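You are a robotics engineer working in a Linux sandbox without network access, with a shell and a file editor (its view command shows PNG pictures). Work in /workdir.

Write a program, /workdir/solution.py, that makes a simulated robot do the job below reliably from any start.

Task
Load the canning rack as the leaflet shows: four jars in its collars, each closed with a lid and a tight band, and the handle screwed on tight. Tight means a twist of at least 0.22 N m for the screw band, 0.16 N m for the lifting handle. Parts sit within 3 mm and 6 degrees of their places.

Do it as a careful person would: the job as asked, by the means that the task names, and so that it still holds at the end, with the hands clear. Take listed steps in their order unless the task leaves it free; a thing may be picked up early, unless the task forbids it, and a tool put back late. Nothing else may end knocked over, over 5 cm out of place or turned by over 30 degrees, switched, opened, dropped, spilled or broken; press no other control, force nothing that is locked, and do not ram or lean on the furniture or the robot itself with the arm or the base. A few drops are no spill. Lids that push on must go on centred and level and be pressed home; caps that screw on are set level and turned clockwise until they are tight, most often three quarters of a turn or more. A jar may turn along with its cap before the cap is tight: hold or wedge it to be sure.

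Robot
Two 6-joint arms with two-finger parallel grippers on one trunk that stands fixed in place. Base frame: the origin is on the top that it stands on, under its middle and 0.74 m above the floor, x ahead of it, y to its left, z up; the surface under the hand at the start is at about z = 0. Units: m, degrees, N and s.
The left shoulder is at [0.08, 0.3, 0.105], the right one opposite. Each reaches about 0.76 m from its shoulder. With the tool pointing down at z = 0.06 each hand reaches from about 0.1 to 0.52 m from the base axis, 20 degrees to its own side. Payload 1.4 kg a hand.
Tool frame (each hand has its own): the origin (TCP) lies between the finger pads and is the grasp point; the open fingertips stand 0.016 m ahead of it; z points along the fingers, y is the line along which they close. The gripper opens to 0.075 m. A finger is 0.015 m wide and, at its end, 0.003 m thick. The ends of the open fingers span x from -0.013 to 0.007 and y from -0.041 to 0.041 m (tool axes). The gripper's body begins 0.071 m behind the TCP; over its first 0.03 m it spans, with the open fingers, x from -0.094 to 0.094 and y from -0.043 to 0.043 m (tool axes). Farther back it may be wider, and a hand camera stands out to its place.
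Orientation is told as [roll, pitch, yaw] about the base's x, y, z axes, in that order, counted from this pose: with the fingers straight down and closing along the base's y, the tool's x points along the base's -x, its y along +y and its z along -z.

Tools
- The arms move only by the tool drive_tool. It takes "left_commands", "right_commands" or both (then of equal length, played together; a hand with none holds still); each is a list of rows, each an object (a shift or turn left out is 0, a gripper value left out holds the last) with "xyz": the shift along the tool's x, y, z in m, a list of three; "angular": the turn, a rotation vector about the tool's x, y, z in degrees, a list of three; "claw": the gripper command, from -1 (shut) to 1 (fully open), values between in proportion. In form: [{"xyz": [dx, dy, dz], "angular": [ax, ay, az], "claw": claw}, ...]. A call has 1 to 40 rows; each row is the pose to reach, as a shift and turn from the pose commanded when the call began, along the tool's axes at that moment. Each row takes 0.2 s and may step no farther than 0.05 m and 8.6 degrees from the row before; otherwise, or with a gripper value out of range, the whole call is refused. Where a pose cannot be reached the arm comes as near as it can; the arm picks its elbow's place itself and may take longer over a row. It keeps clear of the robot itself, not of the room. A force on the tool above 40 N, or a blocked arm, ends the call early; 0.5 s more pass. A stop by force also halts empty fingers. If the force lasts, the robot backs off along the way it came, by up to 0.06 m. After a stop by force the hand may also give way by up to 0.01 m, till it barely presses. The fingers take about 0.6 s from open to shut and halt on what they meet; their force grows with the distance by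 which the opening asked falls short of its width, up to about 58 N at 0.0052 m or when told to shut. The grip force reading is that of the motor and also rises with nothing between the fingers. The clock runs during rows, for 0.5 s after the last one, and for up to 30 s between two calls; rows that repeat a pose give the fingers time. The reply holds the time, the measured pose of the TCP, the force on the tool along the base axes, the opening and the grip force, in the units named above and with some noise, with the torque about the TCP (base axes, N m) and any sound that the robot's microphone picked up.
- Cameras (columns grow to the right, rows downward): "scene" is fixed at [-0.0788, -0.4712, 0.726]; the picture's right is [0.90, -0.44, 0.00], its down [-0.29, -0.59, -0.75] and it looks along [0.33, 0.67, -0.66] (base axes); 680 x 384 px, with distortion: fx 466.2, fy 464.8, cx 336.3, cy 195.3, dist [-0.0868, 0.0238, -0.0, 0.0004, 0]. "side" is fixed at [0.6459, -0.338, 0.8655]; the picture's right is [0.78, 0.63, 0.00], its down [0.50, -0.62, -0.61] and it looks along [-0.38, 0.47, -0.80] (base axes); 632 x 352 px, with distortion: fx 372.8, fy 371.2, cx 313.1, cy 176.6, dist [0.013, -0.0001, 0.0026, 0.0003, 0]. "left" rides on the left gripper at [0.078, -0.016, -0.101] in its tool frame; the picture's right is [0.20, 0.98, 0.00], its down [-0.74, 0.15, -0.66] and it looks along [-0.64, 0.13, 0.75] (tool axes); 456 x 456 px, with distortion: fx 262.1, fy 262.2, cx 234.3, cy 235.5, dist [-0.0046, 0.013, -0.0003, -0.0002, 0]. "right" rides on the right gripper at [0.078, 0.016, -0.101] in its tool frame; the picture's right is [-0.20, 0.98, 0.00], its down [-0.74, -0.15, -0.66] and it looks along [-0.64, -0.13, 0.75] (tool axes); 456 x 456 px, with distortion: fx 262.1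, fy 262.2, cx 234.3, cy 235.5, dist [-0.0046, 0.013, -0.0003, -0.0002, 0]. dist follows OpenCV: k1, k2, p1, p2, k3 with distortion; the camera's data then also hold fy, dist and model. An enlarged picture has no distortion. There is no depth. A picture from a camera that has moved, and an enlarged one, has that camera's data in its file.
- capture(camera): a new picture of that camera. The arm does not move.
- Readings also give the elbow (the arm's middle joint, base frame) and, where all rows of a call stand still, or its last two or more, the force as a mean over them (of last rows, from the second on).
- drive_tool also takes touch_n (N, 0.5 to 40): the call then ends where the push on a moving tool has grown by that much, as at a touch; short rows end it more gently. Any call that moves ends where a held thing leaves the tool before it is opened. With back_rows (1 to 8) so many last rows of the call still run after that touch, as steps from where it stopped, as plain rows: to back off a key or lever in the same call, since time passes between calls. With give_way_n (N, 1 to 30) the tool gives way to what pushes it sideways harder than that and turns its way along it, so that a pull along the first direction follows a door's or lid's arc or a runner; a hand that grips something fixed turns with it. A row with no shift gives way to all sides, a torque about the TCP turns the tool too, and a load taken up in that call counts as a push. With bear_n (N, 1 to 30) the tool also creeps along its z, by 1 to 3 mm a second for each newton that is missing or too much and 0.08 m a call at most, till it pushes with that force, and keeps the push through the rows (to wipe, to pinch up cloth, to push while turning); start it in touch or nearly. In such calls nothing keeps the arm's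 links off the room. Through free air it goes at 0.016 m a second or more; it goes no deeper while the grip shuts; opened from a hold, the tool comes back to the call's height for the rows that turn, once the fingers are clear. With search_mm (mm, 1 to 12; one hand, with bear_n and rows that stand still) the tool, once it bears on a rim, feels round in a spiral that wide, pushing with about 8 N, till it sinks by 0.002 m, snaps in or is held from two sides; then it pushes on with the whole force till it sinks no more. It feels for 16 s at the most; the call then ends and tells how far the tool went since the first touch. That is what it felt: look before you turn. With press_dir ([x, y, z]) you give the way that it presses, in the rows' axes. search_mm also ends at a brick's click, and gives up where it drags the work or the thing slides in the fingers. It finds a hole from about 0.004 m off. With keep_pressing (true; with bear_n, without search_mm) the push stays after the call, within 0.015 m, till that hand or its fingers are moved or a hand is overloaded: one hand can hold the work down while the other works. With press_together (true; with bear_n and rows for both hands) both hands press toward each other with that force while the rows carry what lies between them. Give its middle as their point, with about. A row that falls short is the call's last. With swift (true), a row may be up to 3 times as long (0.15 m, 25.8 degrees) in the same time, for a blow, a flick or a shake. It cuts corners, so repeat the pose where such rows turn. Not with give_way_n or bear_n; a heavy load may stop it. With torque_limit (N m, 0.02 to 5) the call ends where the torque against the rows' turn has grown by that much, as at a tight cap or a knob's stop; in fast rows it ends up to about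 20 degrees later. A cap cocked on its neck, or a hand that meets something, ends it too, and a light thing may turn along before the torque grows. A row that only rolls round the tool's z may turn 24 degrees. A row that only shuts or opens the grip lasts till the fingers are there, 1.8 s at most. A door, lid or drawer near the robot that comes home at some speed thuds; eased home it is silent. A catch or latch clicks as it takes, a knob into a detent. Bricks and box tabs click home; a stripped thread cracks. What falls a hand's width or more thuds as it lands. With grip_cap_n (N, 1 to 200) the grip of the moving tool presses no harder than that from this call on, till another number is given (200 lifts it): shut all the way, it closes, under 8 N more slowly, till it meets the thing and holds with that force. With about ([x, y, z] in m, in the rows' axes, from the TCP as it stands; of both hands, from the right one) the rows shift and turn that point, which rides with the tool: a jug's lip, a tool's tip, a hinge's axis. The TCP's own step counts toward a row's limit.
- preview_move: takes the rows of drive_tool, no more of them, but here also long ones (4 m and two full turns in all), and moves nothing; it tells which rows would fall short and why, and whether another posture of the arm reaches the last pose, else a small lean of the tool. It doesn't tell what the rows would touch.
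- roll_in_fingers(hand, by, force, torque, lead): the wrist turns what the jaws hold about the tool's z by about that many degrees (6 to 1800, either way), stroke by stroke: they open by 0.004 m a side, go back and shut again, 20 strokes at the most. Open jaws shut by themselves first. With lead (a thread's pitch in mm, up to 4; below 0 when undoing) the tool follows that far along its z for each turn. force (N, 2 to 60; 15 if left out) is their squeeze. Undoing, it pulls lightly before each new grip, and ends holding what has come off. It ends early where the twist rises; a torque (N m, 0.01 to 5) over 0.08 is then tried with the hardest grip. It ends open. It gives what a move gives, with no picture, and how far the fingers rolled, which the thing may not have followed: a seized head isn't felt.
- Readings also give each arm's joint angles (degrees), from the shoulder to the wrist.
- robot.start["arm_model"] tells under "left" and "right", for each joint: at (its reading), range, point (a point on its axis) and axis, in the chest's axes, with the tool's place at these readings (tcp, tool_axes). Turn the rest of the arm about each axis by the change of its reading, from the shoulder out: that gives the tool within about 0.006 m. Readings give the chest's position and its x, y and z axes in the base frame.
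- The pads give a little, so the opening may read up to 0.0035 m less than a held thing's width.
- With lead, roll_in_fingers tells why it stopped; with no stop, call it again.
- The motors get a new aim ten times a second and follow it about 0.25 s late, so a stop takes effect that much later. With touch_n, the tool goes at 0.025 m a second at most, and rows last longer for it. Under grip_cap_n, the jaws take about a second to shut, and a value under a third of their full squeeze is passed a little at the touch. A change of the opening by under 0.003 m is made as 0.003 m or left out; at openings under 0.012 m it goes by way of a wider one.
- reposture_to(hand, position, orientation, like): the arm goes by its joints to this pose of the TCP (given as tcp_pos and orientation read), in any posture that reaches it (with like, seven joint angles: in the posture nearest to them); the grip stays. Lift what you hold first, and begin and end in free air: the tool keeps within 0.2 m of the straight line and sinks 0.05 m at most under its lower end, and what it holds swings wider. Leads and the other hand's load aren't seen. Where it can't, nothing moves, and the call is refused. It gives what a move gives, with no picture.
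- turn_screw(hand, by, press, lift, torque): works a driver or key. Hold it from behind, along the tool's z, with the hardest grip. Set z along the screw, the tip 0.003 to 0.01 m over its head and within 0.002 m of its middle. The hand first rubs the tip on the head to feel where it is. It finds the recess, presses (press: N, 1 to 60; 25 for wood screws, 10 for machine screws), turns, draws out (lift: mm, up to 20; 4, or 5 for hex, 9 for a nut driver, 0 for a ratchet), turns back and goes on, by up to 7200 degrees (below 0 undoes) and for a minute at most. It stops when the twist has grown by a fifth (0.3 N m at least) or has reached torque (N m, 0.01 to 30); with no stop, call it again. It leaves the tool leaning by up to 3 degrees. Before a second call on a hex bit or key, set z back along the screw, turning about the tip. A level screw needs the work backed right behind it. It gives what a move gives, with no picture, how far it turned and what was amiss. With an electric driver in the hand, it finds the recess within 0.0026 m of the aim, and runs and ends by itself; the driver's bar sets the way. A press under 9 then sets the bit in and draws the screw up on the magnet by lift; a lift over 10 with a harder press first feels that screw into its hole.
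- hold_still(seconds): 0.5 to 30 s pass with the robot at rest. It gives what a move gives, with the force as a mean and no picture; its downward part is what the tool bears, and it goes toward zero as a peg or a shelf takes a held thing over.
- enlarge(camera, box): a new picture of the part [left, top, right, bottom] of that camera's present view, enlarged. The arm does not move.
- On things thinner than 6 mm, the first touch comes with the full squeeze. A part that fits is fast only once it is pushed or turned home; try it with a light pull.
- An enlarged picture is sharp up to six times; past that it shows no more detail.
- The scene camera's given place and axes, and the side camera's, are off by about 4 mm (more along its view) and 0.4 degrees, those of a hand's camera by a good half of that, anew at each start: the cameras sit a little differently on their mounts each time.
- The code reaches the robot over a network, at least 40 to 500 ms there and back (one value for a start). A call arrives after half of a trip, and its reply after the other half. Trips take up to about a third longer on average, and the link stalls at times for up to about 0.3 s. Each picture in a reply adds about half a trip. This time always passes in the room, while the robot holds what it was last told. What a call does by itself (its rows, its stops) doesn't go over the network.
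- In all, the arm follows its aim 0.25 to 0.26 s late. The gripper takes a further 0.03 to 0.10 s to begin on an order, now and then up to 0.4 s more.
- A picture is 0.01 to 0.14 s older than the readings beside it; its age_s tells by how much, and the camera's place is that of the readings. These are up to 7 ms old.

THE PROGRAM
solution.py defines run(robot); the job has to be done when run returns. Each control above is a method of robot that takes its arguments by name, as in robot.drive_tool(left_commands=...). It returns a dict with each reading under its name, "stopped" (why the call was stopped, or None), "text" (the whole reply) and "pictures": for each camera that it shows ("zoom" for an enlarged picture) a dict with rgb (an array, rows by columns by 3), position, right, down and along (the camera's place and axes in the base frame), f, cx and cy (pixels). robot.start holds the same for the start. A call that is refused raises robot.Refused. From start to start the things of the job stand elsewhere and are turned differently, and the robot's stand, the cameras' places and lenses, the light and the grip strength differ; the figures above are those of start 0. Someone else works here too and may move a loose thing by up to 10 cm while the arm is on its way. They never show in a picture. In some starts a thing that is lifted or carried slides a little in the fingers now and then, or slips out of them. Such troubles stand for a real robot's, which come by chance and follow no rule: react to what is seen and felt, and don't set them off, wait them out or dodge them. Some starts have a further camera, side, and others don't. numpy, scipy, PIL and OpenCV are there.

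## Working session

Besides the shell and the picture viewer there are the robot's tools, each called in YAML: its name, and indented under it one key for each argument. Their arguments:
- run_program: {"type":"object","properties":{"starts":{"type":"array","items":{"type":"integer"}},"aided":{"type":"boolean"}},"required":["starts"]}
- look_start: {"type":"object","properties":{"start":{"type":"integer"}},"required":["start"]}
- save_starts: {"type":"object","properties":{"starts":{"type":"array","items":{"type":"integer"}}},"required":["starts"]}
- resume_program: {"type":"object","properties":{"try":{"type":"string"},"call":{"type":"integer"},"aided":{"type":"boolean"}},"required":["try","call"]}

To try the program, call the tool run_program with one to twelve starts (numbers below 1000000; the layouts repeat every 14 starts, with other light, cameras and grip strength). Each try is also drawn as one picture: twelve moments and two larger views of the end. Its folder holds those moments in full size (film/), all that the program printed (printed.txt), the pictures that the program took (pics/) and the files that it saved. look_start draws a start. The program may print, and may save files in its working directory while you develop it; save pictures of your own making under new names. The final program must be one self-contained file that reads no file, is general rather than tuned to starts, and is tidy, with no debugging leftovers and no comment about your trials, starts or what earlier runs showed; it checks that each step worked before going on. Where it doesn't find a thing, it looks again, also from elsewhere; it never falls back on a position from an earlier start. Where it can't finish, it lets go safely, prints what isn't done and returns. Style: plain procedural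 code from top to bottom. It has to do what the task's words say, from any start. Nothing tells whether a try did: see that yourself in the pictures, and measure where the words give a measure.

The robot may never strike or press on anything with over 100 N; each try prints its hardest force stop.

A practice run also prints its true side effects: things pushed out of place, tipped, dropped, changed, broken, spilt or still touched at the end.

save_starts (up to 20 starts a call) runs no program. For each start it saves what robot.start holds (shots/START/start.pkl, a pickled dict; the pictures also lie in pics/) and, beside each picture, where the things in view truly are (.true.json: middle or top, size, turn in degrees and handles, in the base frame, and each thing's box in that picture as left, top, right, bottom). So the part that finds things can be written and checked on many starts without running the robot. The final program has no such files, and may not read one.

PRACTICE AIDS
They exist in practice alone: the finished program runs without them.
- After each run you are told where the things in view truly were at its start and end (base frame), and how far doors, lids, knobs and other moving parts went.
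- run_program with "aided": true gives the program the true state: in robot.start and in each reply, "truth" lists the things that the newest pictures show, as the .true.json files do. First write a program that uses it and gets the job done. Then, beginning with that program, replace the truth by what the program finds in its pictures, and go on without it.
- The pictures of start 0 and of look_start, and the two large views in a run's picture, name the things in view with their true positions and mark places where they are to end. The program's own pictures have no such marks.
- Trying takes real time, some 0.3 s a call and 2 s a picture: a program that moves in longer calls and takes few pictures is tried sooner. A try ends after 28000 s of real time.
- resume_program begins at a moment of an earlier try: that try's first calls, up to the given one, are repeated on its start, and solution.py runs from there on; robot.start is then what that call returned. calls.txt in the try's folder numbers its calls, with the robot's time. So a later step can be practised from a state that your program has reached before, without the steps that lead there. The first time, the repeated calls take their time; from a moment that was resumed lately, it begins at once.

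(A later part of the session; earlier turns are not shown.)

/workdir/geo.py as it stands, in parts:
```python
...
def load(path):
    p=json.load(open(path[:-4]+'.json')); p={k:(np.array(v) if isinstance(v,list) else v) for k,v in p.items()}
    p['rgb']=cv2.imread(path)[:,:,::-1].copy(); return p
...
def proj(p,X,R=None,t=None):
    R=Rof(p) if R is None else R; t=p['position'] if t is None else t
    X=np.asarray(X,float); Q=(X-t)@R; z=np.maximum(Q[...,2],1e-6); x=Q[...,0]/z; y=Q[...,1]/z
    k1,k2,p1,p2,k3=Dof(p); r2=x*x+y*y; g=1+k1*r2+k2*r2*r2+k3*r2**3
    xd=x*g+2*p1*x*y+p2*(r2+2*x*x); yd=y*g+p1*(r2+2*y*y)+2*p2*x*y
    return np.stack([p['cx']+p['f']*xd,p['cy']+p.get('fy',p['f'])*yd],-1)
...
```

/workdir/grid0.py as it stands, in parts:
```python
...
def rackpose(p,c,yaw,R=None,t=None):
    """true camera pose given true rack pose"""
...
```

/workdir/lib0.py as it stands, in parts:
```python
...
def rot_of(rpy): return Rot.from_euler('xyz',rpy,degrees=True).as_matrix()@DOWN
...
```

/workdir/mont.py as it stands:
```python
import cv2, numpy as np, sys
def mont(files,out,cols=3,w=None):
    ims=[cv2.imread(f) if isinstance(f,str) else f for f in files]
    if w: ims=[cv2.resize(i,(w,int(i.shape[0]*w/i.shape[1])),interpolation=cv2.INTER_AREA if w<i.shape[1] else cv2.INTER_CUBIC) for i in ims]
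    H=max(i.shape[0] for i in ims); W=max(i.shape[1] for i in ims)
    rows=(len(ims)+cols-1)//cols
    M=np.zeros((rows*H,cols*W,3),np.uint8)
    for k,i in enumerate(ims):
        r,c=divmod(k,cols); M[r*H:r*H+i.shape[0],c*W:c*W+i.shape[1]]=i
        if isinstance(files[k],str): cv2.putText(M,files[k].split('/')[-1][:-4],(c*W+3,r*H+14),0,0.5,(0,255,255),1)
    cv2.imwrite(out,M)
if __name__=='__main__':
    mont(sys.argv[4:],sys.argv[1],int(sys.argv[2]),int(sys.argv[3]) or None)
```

```bash
cd /workdir; cat > t7.py <<'EOF'
from geo import *
exec(open('lib0.py').read())
np.set_printoptions(suppress=True,linewidth=220,precision=4)
import mont
ims=[]
for i in range(34):
    st=pickle.load(open(f'shots/{i}/start.pkl','rb'))
    s=f'{i} '
    for h in ('left','right'):
        p=st['pictures'][h]; R=rot_of(st[h+'_orientation'])
        s+=f"{R.T@(p['position']-st[h+'_tcp_pos'])} {(R.T@p['along']).round(2)} f{p['f']} "
        if h=='left' and i<20: ims.append(p['rgb'][:,:,::-1])
    print(s,p['rgb'].shape,list(st['pictures'])[3:],st['pictures']['scene']['f'],st['pictures']['scene']['position'])
mont.mont(ims,'tmp/a.png',5,340)
EOF
python3 t7.py
```

```text
0 [ 0.0784 -0.0162 -0.1004] [-0.64  0.13  0.75] f262.1 [ 0.0773  0.0161 -0.1009] [-0.64 -0.13  0.75] f262.1  (456, 456, 3) ['side'] 466.2 [-0.0788 -0.4712  0.726 ]
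1 [ 0.0782 -0.0163 -0.1003] [-0.64  0.13  0.75] f262.1 [ 0.0775  0.015  -0.1012] [-0.64 -0.13  0.76] f262.1  (456, 456, 3) ['side'] 481.2 [-0.3386 -0.7711  1.4834]
2 [ 0.0784 -0.0162 -0.1003] [-0.64  0.13  0.75] f262.1 [ 0.0775  0.0166 -0.1008] [-0.64 -0.13  0.75] f262.1  (456, 456, 3) ['side'] 481.2 [ 0.1105 -1.2774  0.8133]
3 [ 0.0779 -0.0162 -0.1001] [-0.64  0.13  0.76] f262.1 [ 0.0788  0.0171 -0.1007] [-0.64 -0.13  0.75] f262.1  (456, 456, 3) ['side'] 460.7 [-0.1174 -0.3616  0.858 ]
4 [ 0.078  -0.0163 -0.1004] [-0.64  0.13  0.75] f262.1 [ 0.0786  0.017  -0.1008] [-0.64 -0.13  0.75] f262.1  (456, 456, 3) ['side'] 379.4 [-0.2073 -0.2968  0.8914]
5 [ 0.0782 -0.0162 -0.1005] [-0.64  0.13  0.75] f262.1 [ 0.0781  0.0155 -0.101 ] [-0.64 -0.13  0.76] f262.1  (456, 456, 3) ['side'] 481.2 [-0.388  -1.3089  1.1723]
6 [ 0.0783 -0.0161 -0.1003] [-0.64  0.13  0.75] f262.1 [ 0.0774  0.0156 -0.1008] [-0.64 -0.13  0.75] f262.1  (456, 456, 3) ['side'] 481.2 [-0.7535 -0.8838  1.2049]
7 [ 0.0786 -0.0161 -0.1006] [-0.64  0.13  0.75] f262.1 [ 0.0776  0.0156 -0.1007] [-0.64 -0.13  0.75] f262.1  (456, 456, 3) ['side'] 481.2 [-0.3834  0.633   1.1387]
8 [ 0.0785 -0.016  -0.1004] [-0.64  0.13  0.75] f262.1 [ 0.0772  0.0162 -0.1006] [-0.64 -0.13  0.75] f262.1  (456, 456, 3) ['side'] 481.2 [-0.4719 -0.9742  1.289 ]
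9 [ 0.0778 -0.0161 -0.1002] [-0.64  0.13  0.75] f262.1 [ 0.079   0.0167 -0.101 ] [-0.64 -0.13  0.75] f262.1  (456, 456, 3) ['side'] 481.2 [-0.1339 -0.555   0.6563]
10 [ 0.0785 -0.0161 -0.1003] [-0.64  0.13  0.75] f262.1 [ 0.0776  0.0164 -0.1007] [-0.64 -0.13  0.75] f262.1  (456, 456, 3) ['side'] 481.2 [-0.3509 -1.1214  1.0747]
11 [ 0.0784 -0.0162 -0.1004] [-0.64  0.13  0.75] f262.1 [ 0.0776  0.0159 -0.1006] [-0.64 -0.13  0.75] f262.1  (456, 456, 3) ['side'] 449.9 [-0.1491  0.7654  0.7235]
12 [ 0.0781 -0.0161 -0.1007] [-0.64  0.13  0.76] f262.1 [ 0.0788  0.0158 -0.1009] [-0.64 -0.13  0.75] f262.1  (456, 456, 3) ['side'] 481.2 [-0.388  -0.7766  0.9491]
13 [ 0.078  -0.0163 -0.1003] [-0.64  0.13  0.76] f262.1 [ 0.0789  0.016  -0.1009] [-0.64 -0.13  0.76] f262.1  (456, 456, 3) ['side'] 481.2 [-0.7547 -1.1039  0.9738]
14 [ 0.0783 -0.0165 -0.1005] [-0.64  0.13  0.75] f262.1 [ 0.0771  0.0163 -0.101 ] [-0.64 -0.13  0.75] f262.1  (456, 456, 3) ['side'] 381.4 [-0.1406  0.7305  0.7055]
15 [ 0.0783 -0.0163 -0.1006] [-0.64  0.13  0.75] f262.1 [ 0.0777  0.0162 -0.1008] [-0.64 -0.13  0.76] f262.1  (456, 456, 3) ['side'] 481.2 [-0.3823 -0.8022  1.4388]
16 [ 0.0781 -0.0167 -0.1005] [-0.64  0.13  0.75] f262.1 [ 0.0775  0.0171 -0.1011] [-0.64 -0.13  0.75] f262.1  (456, 456, 3) ['side'] 481.2 [-0.2804  0.4185  0.7678]
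17 [ 0.0781 -0.0163 -0.1005] [-0.64  0.13  0.75] f262.1 [ 0.0774  0.0163 -0.1008] [-0.64 -0.13  0.76] f262.1  (456, 456, 3) ['side'] 447.9 [-0.0655 -0.3241  0.9113]
18 [ 0.0783 -0.0163 -0.1007] [-0.64  0.14  0.75] f262.1 [ 0.0785  0.0153 -0.1007] [-0.64 -0.13  0.75] f262.1  (456, 456, 3) ['side'] 354.0 [ 0.7623 -0.3226  0.8294]
19 [ 0.0787 -0.0163 -0.1006] [-0.64  0.13  0.75] f262.1 [ 0.0774  0.0162 -0.101 ] [-0.64 -0.13  0.75] f262.1  (456, 456, 3) ['side'] 435.8 [-0.2664 -0.7087  0.682 ]
20 [ 0.0784 -0.0162 -0.1004] [-0.64  0.13  0.75] f262.1 [ 0.0781  0.0153 -0.1007] [-0.64 -0.13  0.75] f262.1  (456, 456, 3) ['side'] 481.2 [-0.6813 -0.9962  1.1497]
21 [ 0.0782 -0.0163 -0.1005] [-0.64  0.13  0.75] f262.1 [ 0.0784  0.0161 -0.1003] [-0.64 -0.13  0.75] f262.1  (456, 456, 3) ['side'] 409.2 [-0.1579  0.4606  0.9163]
22 [ 0.078  -0.016  -0.1007] [-0.64  0.13  0.75] f262.1 [ 0.0789  0.0167 -0.101 ] [-0.64 -0.13  0.76] f262.1  (456, 456, 3) ['side'] 481.2 [-0.4232 -1.0143  1.2784]
23 [ 0.0782 -0.0158 -0.1008] [-0.64  0.13  0.75] f262.1 [ 0.079   0.0157 -0.101 ] [-0.64 -0.13  0.75] f262.1  (456, 456, 3) ['side'] 417.3 [ 0.0914 -0.4834  0.8629]
24 [ 0.0783 -0.0161 -0.1002] [-0.64  0.13  0.75] f262.1 [ 0.0776  0.0171 -0.101 ] [-0.64 -0.14  0.75] f262.1  (456, 456, 3) ['side'] 464.7 [ 0.5311 -1.3209  1.001 ]
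25 [ 0.0782 -0.0166 -0.1004] [-0.64  0.13  0.75] f262.1 [ 0.0776  0.0171 -0.1008] [-0.64 -0.13  0.75] f262.1  (456, 456, 3) ['side'] 481.2 [-0.1475 -0.4938  0.6899]
26 [ 0.0782 -0.0162 -0.1006] [-0.64  0.13  0.75] f262.1 [ 0.0783  0.0154 -0.1007] [-0.64 -0.13  0.75] f262.1  (456, 456, 3) ['side'] 481.2 [-0.3116 -0.5574  1.1765]
27 [ 0.0782 -0.0164 -0.1005] [-0.64  0.13  0.75] f262.1 [ 0.0774  0.0158 -0.1007] [-0.64 -0.13  0.75] f262.1  (456, 456, 3) ['side'] 367.8 [0.0393 0.4946 0.8909]
28 [ 0.0785 -0.0165 -0.1004] [-0.64  0.13  0.75] f262.1 [ 0.0774  0.0167 -0.1009] [-0.64 -0.13  0.75] f262.1  (456, 456, 3) ['side'] 481.2 [-0.1937 -0.4695  0.6268]
29 [ 0.0783 -0.0161 -0.1004] [-0.64  0.13  0.75] f262.1 [ 0.0786  0.0164 -0.1009] [-0.64 -0.13  0.75] f262.1  (456, 456, 3) ['side'] 481.2 [-0.4003 -0.8011  1.4298]
30 [ 0.0781 -0.0161 -0.1005] [-0.64  0.13  0.75] f262.1 [ 0.0779  0.0155 -0.1008] [-0.64 -0.13  0.75] f262.1  (456, 456, 3) ['side'] 481.2 [-0.4097 -0.8841  1.5772]
31 [ 0.078  -0.0162 -0.1003] [-0.64  0.13  0.75] f262.1 [ 0.079   0.017  -0.1007] [-0.64 -0.13  0.75] f262.1  (456, 456, 3) ['side'] 464.0 [-0.1574 -0.3015  0.8788]
32 [ 0.0783 -0.0162 -0.1004] [-0.64  0.13  0.75] f262.1 [ 0.0775  0.0158 -0.1007] [-0.64 -0.13  0.75] f262.1  (456, 456, 3) ['side'] 481.2 [-0.6839 -1.0264  1.0124]
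33 [ 0.078  -0.0159 -0.1003] [-0.64  0.13  0.75] f262.1 [ 0.0791  0.0163 -0.1007] [-0.64 -0.13  0.75] f262.1  (456, 456, 3) ['side'] 450.0 [-0.3024 -0.7144  0.6367]
```

View /workdir/tmp/a.png

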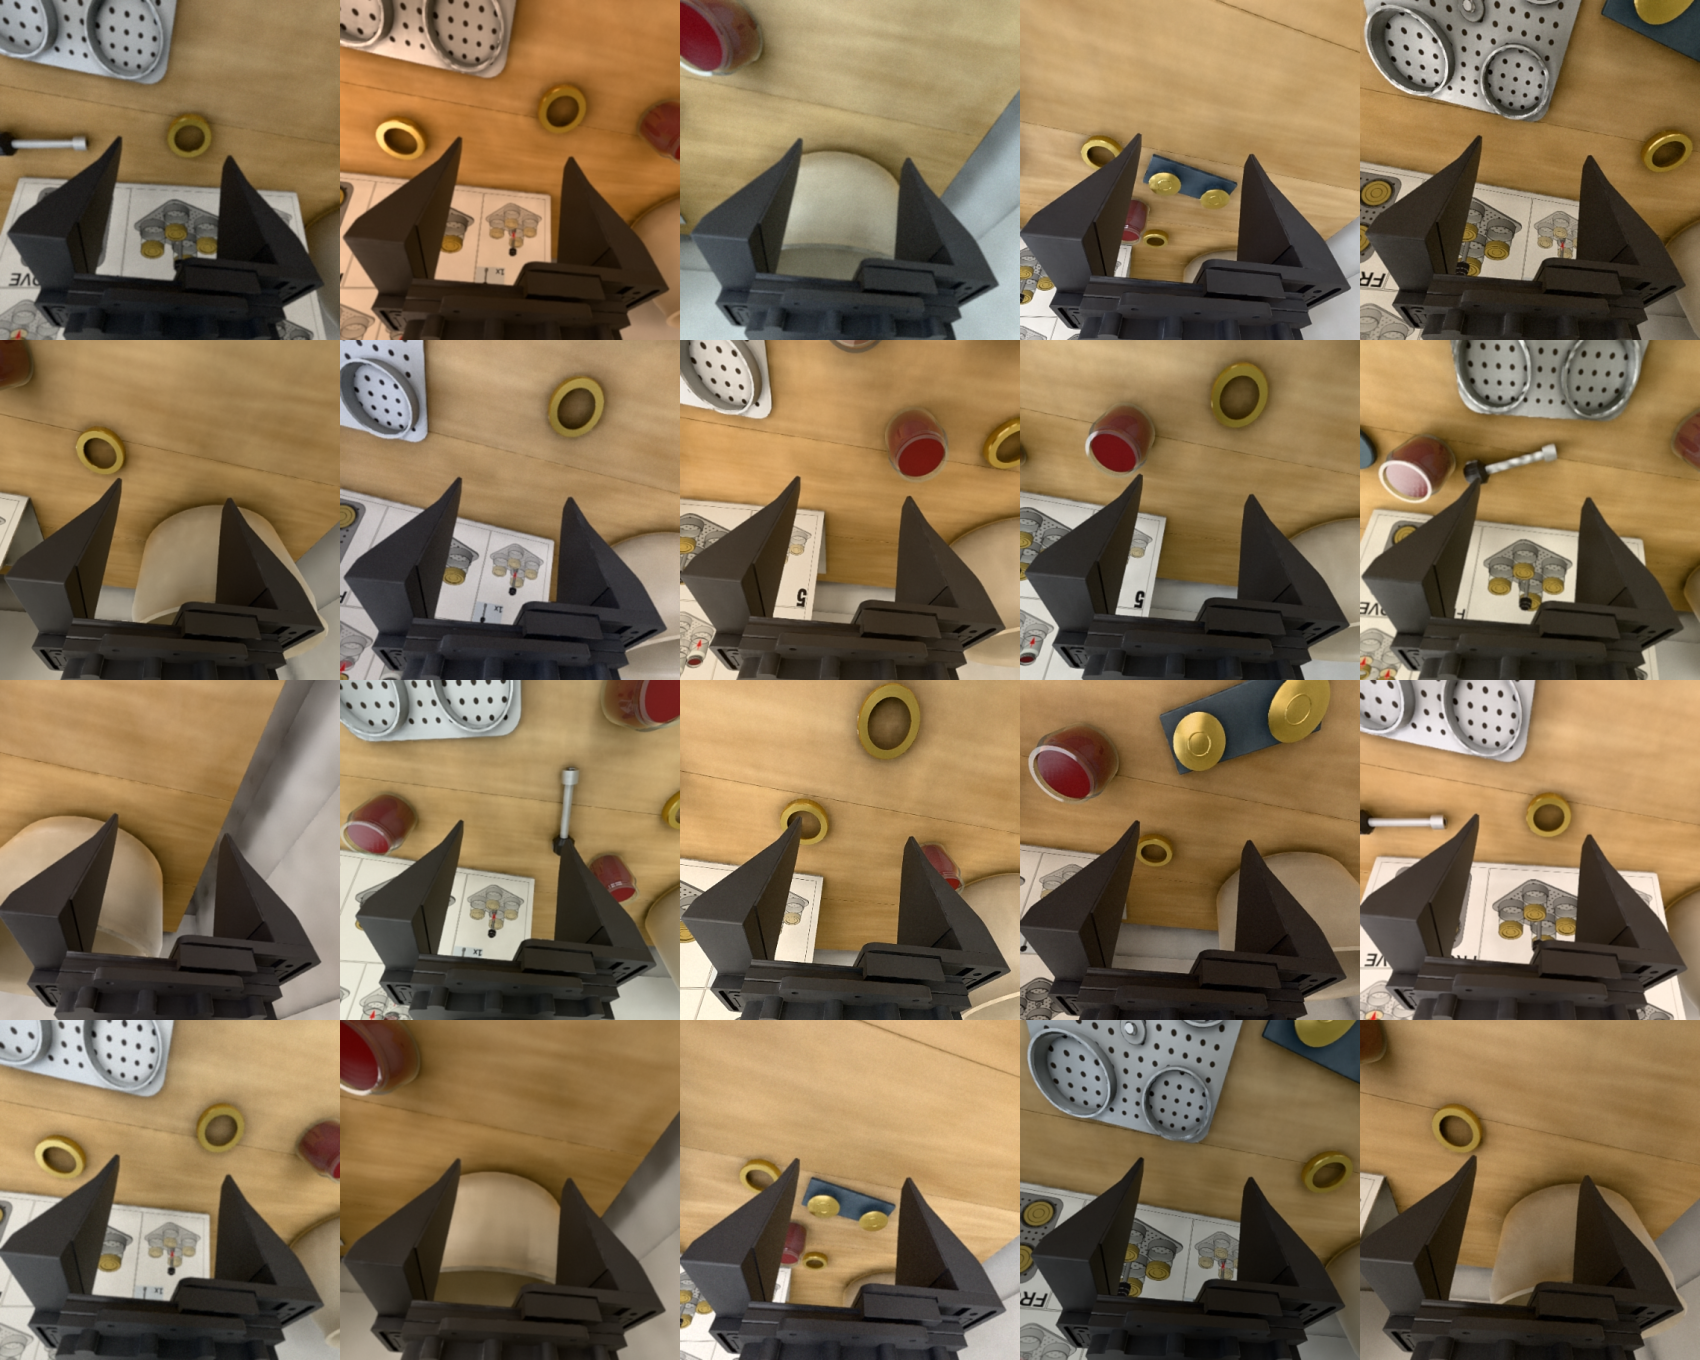

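```bash
cd /workdir; cat > t8.py <<'EOF'
from geo import *
from scipy import ndimage as ndi
exec(open('lib0.py').read())
np.set_printoptions(suppress=True,linewidth=220,precision=4)
M={}
for run in ('004_start13','004_start27'):
    st,D=pickle.load(open(f'tmp/{run}.pkl','rb'))
    for h in ('left','right'):
        m=np.array([x['mount'] for x in D if x['hand']==h]); R=Rot.from_matrix([x['Rm'] for x in D if x['hand']==h])
        print(h,m.mean(0),m.std(0),R.mean().as_matrix().T.round(4).tolist(),np.degrees((R*R.mean().inv()).magnitude()).mean()); M[h]=(m.mean(0),R.mean().as_matrix())
def tips(p,h):
    # silhouette apex, in a virtual picture looking at the tips
    out=[]
    t,Rm=M[h]
    for s in (-1,1):
        c=np.array([0.005,s*0.0388,0.016]); view=(c-t)/np.linalg.norm(c-t)
        e1=np.cross([0,1,0],view); e1/=np.linalg.norm(e1); e2=np.cross(view,e1)
        a=np.arange(-0.012,0.012,0.0001)
        X=c+a[:,None,None]*-e1+a[None,:,None]*e2
        uv=proj(p,X,Rm,t).astype(np.float32); g=cv2.remap(p['rgb'],uv[...,0],uv[...,1],cv2.INTER_CUBIC).astype(np.float32).max(2)
        lo=np.percentile(g,5); hi=np.percentile(g,60); m=g<(lo+hi)/2
        lab,n=ndi.label(m); k=np.argmax(np.bincount(lab[-1][lab[-1]>0])); m=lab==k
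        top=np.nonzero(m.sum(1)>=15)[0][0]; col=np.nonzero(m[top+5:top+15].any(0))[0].mean()
        out.append((c+a[top]*-e1+np.interp(col,range(len(a)),a)*e2-t,g))
    d1,d2=[o[0] for o in out]
    A=np.stack([d1,-d2],1); k=np.linalg.lstsq(A,[0,-0.0776,0],rcond=None)[0]
    return t+(k[0]*d1+k[1]*d2)/2, np.linalg.norm(A@k-[0,-0.0776,0]), np.hstack([o[1] for o in out])
if __name__=='__main__':
  import mont; ims=[]
  for h in ('left','right'):
    T=[]
    for i in range(34):
        st=pickle.load(open(f'shots/{i}/start.pkl','rb'))
        c,e,g=tips(st['pictures'][h],h)
        if e<0.0006: T.append(c)
        if i in (0,13,27): print(h,i,c*1000,e*1000)
        if i<4: ims.append(cv2.cvtColor(g.astype(np.uint8),cv2.COLOR_GRAY2BGR))
    T=np.array(T)*1000; print(h,len(T),T.mean(0),T.std(0))
  d=pickle.load(open('runs/005_start0/out.pkl','rb')); print(tips(d['open'][0],'left')[:2],tips(d['band'][0],'left')[:2])
  mont.mont(ims,'tmp/a.png',4,400)
EOF
python3 t8.py
```

```text
left [ 0.0782 -0.0161 -0.1004] [0.0002 0.0001 0.0001] [[0.2028, 0.9792, 0.001], [-0.739, 0.1537, -0.656], [-0.6425, 0.1323, 0.7548]] 0.11350569654031858
right [ 0.0785  0.0167 -0.101 ] [0.0005 0.0004 0.0003] [[-0.2039, 0.979, 0.0001], [-0.7393, -0.1539, -0.6556], [-0.6418, -0.1337, 0.7551]] 0.09237367028265053
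left [ 0.0782 -0.0163 -0.1005] [0.0002 0.0002 0.0002] [[0.203, 0.9792, 0.0003], [-0.7384, 0.1533, -0.6567], [-0.643, 0.1331, 0.7542]] 0.0645706555438971
right [ 0.0778  0.0159 -0.1008] [0.0004 0.0003 0.0002] [[-0.2028, 0.9792, 0.0003], [-0.7388, -0.1528, -0.6564], [-0.6427, -0.1333, 0.7544]] 0.05695202256831728
left 0 [ 7.2814 -0.1715 13.6585] 0.39280542801581103
left 13 [ 6.2587 -0.8102  9.6724] 0.004657312132845956
left 27 [10.0518 -0.045   9.8328] 0.08812194686460602
left 28 [ 7.5466 -0.7584 12.3824] [1.681  1.0906 1.3722]
right 0 [ 6.0115 -1.1992 11.6195] 0.011674169467035153Traceback (most recent call last):
  File "/workdir/t8.py", line 34, in <module>
    c,e,g=tips(st['pictures'][h],h)
          ~~~~^^^^^^^^^^^^^^^^^^^^^
  File "/workdir/t8.py", line 22, in tips
    lab,n=ndi.label(m); k=np.argmax(np.bincount(lab[-1][lab[-1]>0])); m=lab==k
                          ~~~~~~~~~^^^^^^^^^^^^^^^^^^^^^^^^^^^^^^^^^
    return _wrapfunc(a, 'argmax', axis=axis, out=out, **kwds)
    return bound(*args, **kwds)
ValueError: attempt to get argmax of an empty sequence
```

```bash
cd /workdir; mkdir -p src; cat > src/p0_head.py <<'EOF'
"""Loads the canning rack as its leaflet shows: jars, lids, screw bands, then the lifting handle.

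Units are metres and radians unless a name says otherwise. A pose is a pair (position, axes), the
axes being the columns of a rotation matrix. "Read" poses are those that the motors report; all
others are true poses, got from the read ones through a calibration on the rack's hole pattern.
"""
import cv2
import numpy as np
from scipy import ndimage
from scipy.optimize import least_squares
from scipy.spatial import cKDTree
from scipy.spatial.transform import Rotation

# The robot.
HANDS = ("left", "right")
SIDE = {"left": 1, "right": -1}
BASE_X, BASE_Y = 0.06, 0.3
SHOULDER_OUT, SHOULDER_UP = 0.02, 0.105
UPPER_ARM, FOREARM, WRIST_LINK = 0.264, 0.25224, 0.0741
ELBOW_KINK = np.arctan2(0.06, 0.245)
WRIST_TO_TCP = np.array([0.044, 0.0, 0.1662])
JOINT_LOW = np.radians([-140, -88, 2, -88, -88, -118])
JOINT_HIGH = np.radians([140, 118, 175, 88, 88, 118])
TOOL_DOWN = np.diag([-1.0, 1.0, -1.0])
CAMERA_PLACE = np.array([0.0782, -0.0162, -0.1006])
CAMERA_RIGHT = np.array([0.203, 0.9792, 0.0])
CAMERA_ALONG = np.array([-0.6425, 0.1331, 0.7546])
OPENING = 0.075
UP = np.array([0.0, 0.0, 1.0])

EOF
cat > src/p1_kin.py <<'EOF'

# ---------------------------------------------------------------- geometry and kinematics

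def turn(vector):
    """The rotation matrix of a rotation vector."""
    return cv2.Rodrigues(np.array(vector, float))[0]


def turn_between(a, b):
    """The rotation vector, in base axes, that takes the axes a to the axes b."""
    return Rotation.from_matrix(b @ a.T).as_rotvec()


def unit(v):
    return v / np.linalg.norm(v, axis=-1, keepdims=True)


def wrap(angle):
    return (angle + np.pi) % (2 * np.pi) - np.pi


def at_height(point, z):
    return np.array([point[0], point[1], z])


def tool_axes(yaw, lean=0.0):
    """Fingers down and closing level; the camera looks toward yaw, and lean tips the fingers that way."""
    return turn(UP * yaw) @ turn([0, -lean, 0]) @ TOOL_DOWN


def arm_base(hand):
    return np.array([BASE_X, SIDE[hand] * BASE_Y, 0.0])


def bearing(hand, point):
    """Direction and level distance of a point from the arm's base."""
    d = point[:2] - arm_base(hand)[:2]
    return np.arctan2(d[1], d[0]), np.hypot(*d)


def forward(hand, q):
    """The TCP's pose at the joint angles q (base, shoulder, elbow, wrist pitch, wrist yaw, roll)."""
    slopes = np.array([q[1], q[1] + q[2] - ELBOW_KINK, q[1] + q[2] + q[3]])
    lengths = np.array([UPPER_ARM, FOREARM, WRIST_LINK])
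    swing = turn(UP * q[0])
    wrist = swing @ [SHOULDER_OUT + lengths @ np.sin(slopes), 0, SHOULDER_UP + lengths @ np.cos(slopes)]
    axes = swing @ turn([0, slopes[2], 0]) @ turn([q[4], 0, 0]) @ turn(UP * q[5])
    return arm_base(hand) + wrist + axes @ WRIST_TO_TCP, axes


def inverse(hand, pose):
    """Joint angles for a pose, elbow up; the elbow's is below its range where the pose is too far."""
    wrist = pose[0] - pose[1] @ WRIST_TO_TCP - arm_base(hand)
    swing = np.arctan2(wrist[1], wrist[0])
    m = turn(-UP * swing) @ pose[1]
    slope = np.arctan2(m[0, 2], m[2, 2]) % (2 * np.pi)
    out = np.hypot(wrist[0], wrist[1]) - SHOULDER_OUT - WRIST_LINK * np.sin(slope)
    up = wrist[2] - SHOULDER_UP - WRIST_LINK * np.cos(slope)
    cosine = (out ** 2 + up ** 2 - UPPER_ARM ** 2 - FOREARM ** 2) / (2 * UPPER_ARM * FOREARM)
    bend = np.arccos(np.clip(cosine, -1, 1))
    shoulder = np.arctan2(out, up) - np.arctan2(FOREARM * np.sin(bend), UPPER_ARM + FOREARM * np.cos(bend))
    elbow = bend + ELBOW_KINK if cosine < 1 else 1 - cosine
    return np.array([swing, shoulder, elbow, slope - shoulder - elbow,
                     -np.arcsin(m[1, 2]), np.arctan2(m[1, 0], m[1, 1])])


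def true_pose(hand, errors, read):
    """Where the TCP truly is at a read pose. errors: six joint offsets, the base's tilt and shift."""
    position, axes = forward(hand, inverse(hand, read) + errors[:6])
    tilt = turn([errors[6], errors[7], 0])
    return arm_base(hand) + errors[8:11] + tilt @ (position - arm_base(hand)), tilt @ axes


def joints_for(arm, pose):
    """The joint readings at which the TCP is truly at this pose."""
    hand, errors = arm["hand"], arm["errors"]
    tilt = turn([errors[6], errors[7], 0]).T
    level = arm_base(hand) + tilt @ (pose[0] - arm_base(hand) - errors[8:11]), tilt @ pose[1]
    return inverse(hand, level) - errors[:6]


def joint_room(q):
    """How far the tightest joint is from its end; a nearly stretched elbow counts as near its end."""
    return min(np.min(q - JOINT_LOW), np.min(JOINT_HIGH - q), (q[2] - ELBOW_KINK - np.radians(12)) / 2)


def camera_mount(hand, errors):
    """The hand camera's pose in the tool frame. errors[11:] are its shift and turn on the mount."""
    mirror = np.array([1, SIDE[hand], 1])
    along = unit(CAMERA_ALONG * mirror)
    down = unit(np.cross(along, CAMERA_RIGHT * mirror * SIDE[hand]))
    axes = np.stack([np.cross(down, along), down, along], 1)
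    return CAMERA_PLACE * mirror + errors[11:14], turn(errors[14:17]) @ axes


def compose(a, b):
    return a[0] + a[1] @ b[0], a[1] @ b[1]


def invert(a):
    return -a[1].T @ a[0], a[1].T


def read_pose(reply, hand):
    angles = Rotation.from_euler("xyz", reply[hand + "_orientation"], degrees=True)
    return np.array(reply[hand + "_tcp_pos"], float), angles.as_matrix() @ TOOL_DOWN

EOF
cat > t9.py <<'EOF'
import pickle
exec(open('src/p0_head.py').read()); exec(open('src/p1_kin.py').read())
np.set_printoptions(suppress=True,linewidth=220,precision=2)
for run in ('004_start13','004_start27'):
  st,out=pickle.load(open(f'runs/{run}/out.pkl','rb'))
  for H in HANDS:
    E=[];C=[];C2=[]
    for hand,r,p in out:
        if hand!=H: continue
        P=read_pose(r,hand); q=inverse(hand,P); qq=np.array(r[hand+'_joint angles'])[[0,1,3,4,5,6]]
        s=SIDE[hand]; qr=np.array([-s*qq[0],qq[1],qq[2],qq[3],s*(qq[4]-90),-s*qq[5]])
        f=forward(hand,q); assert np.abs(f[0]-P[0]).max()<1e-9 and np.abs(f[1]-P[1]).max()<1e-9
        E.append(np.degrees(q)-qr)
        c=compose(P,camera_mount(hand,np.zeros(17))); C.append(np.r_[(c[0]-p['position'])*1000,np.degrees(turn_between(c[1],np.stack([p['right'],p['down'],p['along']],1)))])
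        c=compose(forward(hand,np.radians(qr)),camera_mount(hand,np.zeros(17))); C2.append((c[0]-p['position'])*1000)
    print(H,np.mean(E,0),np.std(E,0),'\n   cam',np.mean(C,0),np.std(C,0),np.mean(C2,0),np.std(C2,0))
EOF
python3 t9.py
```

```text
left [ 0.    0.01 -0.02  0.02  8.21  0.01] [ 0.04  0.04  0.05  0.05 26.05  0.05] 
   cam [-0.11 -0.02  0.18 -0.05  0.1  -0.03] [0.19 0.13 0.15 0.03 0.03 0.03] [ 2.29 11.46 13.29] [23.2  18.01 42.84]
right [-0.01  0.01  0.    0.    5.03 -0.01] [ 0.04  0.03  0.05  0.05 24.84  0.04] 
   cam [ 0.86 -0.2  -0.28 -0.03  0.09 -0.04] [0.16 0.16 0.23 0.04 0.04 0.03] [-7.97 -3.65 15.39] [24.08 15.18 31.21]
left [-0.01  0.   -0.02  0.01  8.25  0.01] [ 0.03  0.04  0.06  0.04 26.14  0.04] 
   cam [ 0.12  0.11  0.12 -0.05 -0.02  0.  ] [0.21 0.18 0.16 0.03 0.03 0.03] [ 2.59 11.68 13.19] [23.34 17.99 42.95]
right [-0.    0.    0.01 -0.    5.18 -0.01] [ 0.03  0.04  0.06  0.06 24.71  0.04] 
   cam [-0.65  0.07 -0.32 -0.03 -0.02 -0.  ] [0.15 0.18 0.14 0.03 0.03 0.03] [-9.53 -3.19 15.54] [24.   14.93 31.05]
```

```bash
cd /workdir; cat > t10.py <<'EOF'
from grid0 import *
import mont
d=pickle.load(open('runs/005_start0/out.pkl','rb'))
ims=[]
c=np.array([0.3,0.2])
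def circ(c,r,z,n=90): a=np.linspace(0,2*np.pi,n); return np.c_[c[0]+r*np.cos(a),c[1]+r*np.sin(a),np.full(n,z)]
for p,c,yaw in ((load('runs/003_start0/pics/028_zoom.png'),c,-90),(d['open'][0],c,-90),(load('runs/002_start3/pics/006_zoom.png'),np.array([0.252,0.244]),-99),(load('runs/003_start0/pics/025_left.png'),c,-90)):
    R,t,e,n,bad=rackpose(p,c,yaw); print(e,n,bad)
    S=2; im=cv2.resize(p['rgb'][:,:,::-1],None,fx=S,fy=S,interpolation=cv2.INTER_CUBIC)
    Ry=Rot.from_euler('z',yaw,degrees=True).as_matrix()
    def dr(X,col):
        for u in proj(p,X@Ry.T+[c[0],c[1],0],R,t): cv2.circle(im,(int(round((u[0]+.5)*S-.5)),int(round((u[1]+.5)*S-.5))),1,col,-1)
    for sx in (-1,1):
        for sy in (-1,1):
            cc=np.array([sx,sy])*0.047
            dr(circ(cc,0.0325,0.024,40),(0,0,255)); dr(circ(cc,0.0295,0.024,40),(0,255,0)); dr(circ(cc,0.0295,0.004,40),(255,0,0)); dr(circ(cc,0.0325,0.004,40),(255,0,255))
    dr(circ((0,0),0.010,0.004,16),(255,0,0)); dr(circ((0,0),0.010,0.012,16),(0,255,0)); dr(circ((0,0),0.004,0.022,12),(0,0,255))
    a=np.linspace(-.07,.07,20)
    for s in (-.085,.085): dr(np.c_[a,a*0+s,a*0+ZP],(0,0,255)); dr(np.c_[a*0+s,a,a*0+ZP],(0,0,255))
    ims.append(im[:900,:912] if im.shape[1]<1000 else im[:,220:1130])
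mont.mont(ims[:3],'tmp/a.png',2)
EOF
python3 t10.py
```

```text
0.12143197857346874 45 1.11539051327038
0.10419293862858581 32 0.2613061949929311
0.07813449503196698 70 6.175583567669778
0.1578571623787347 50 1.2209592344237579
```

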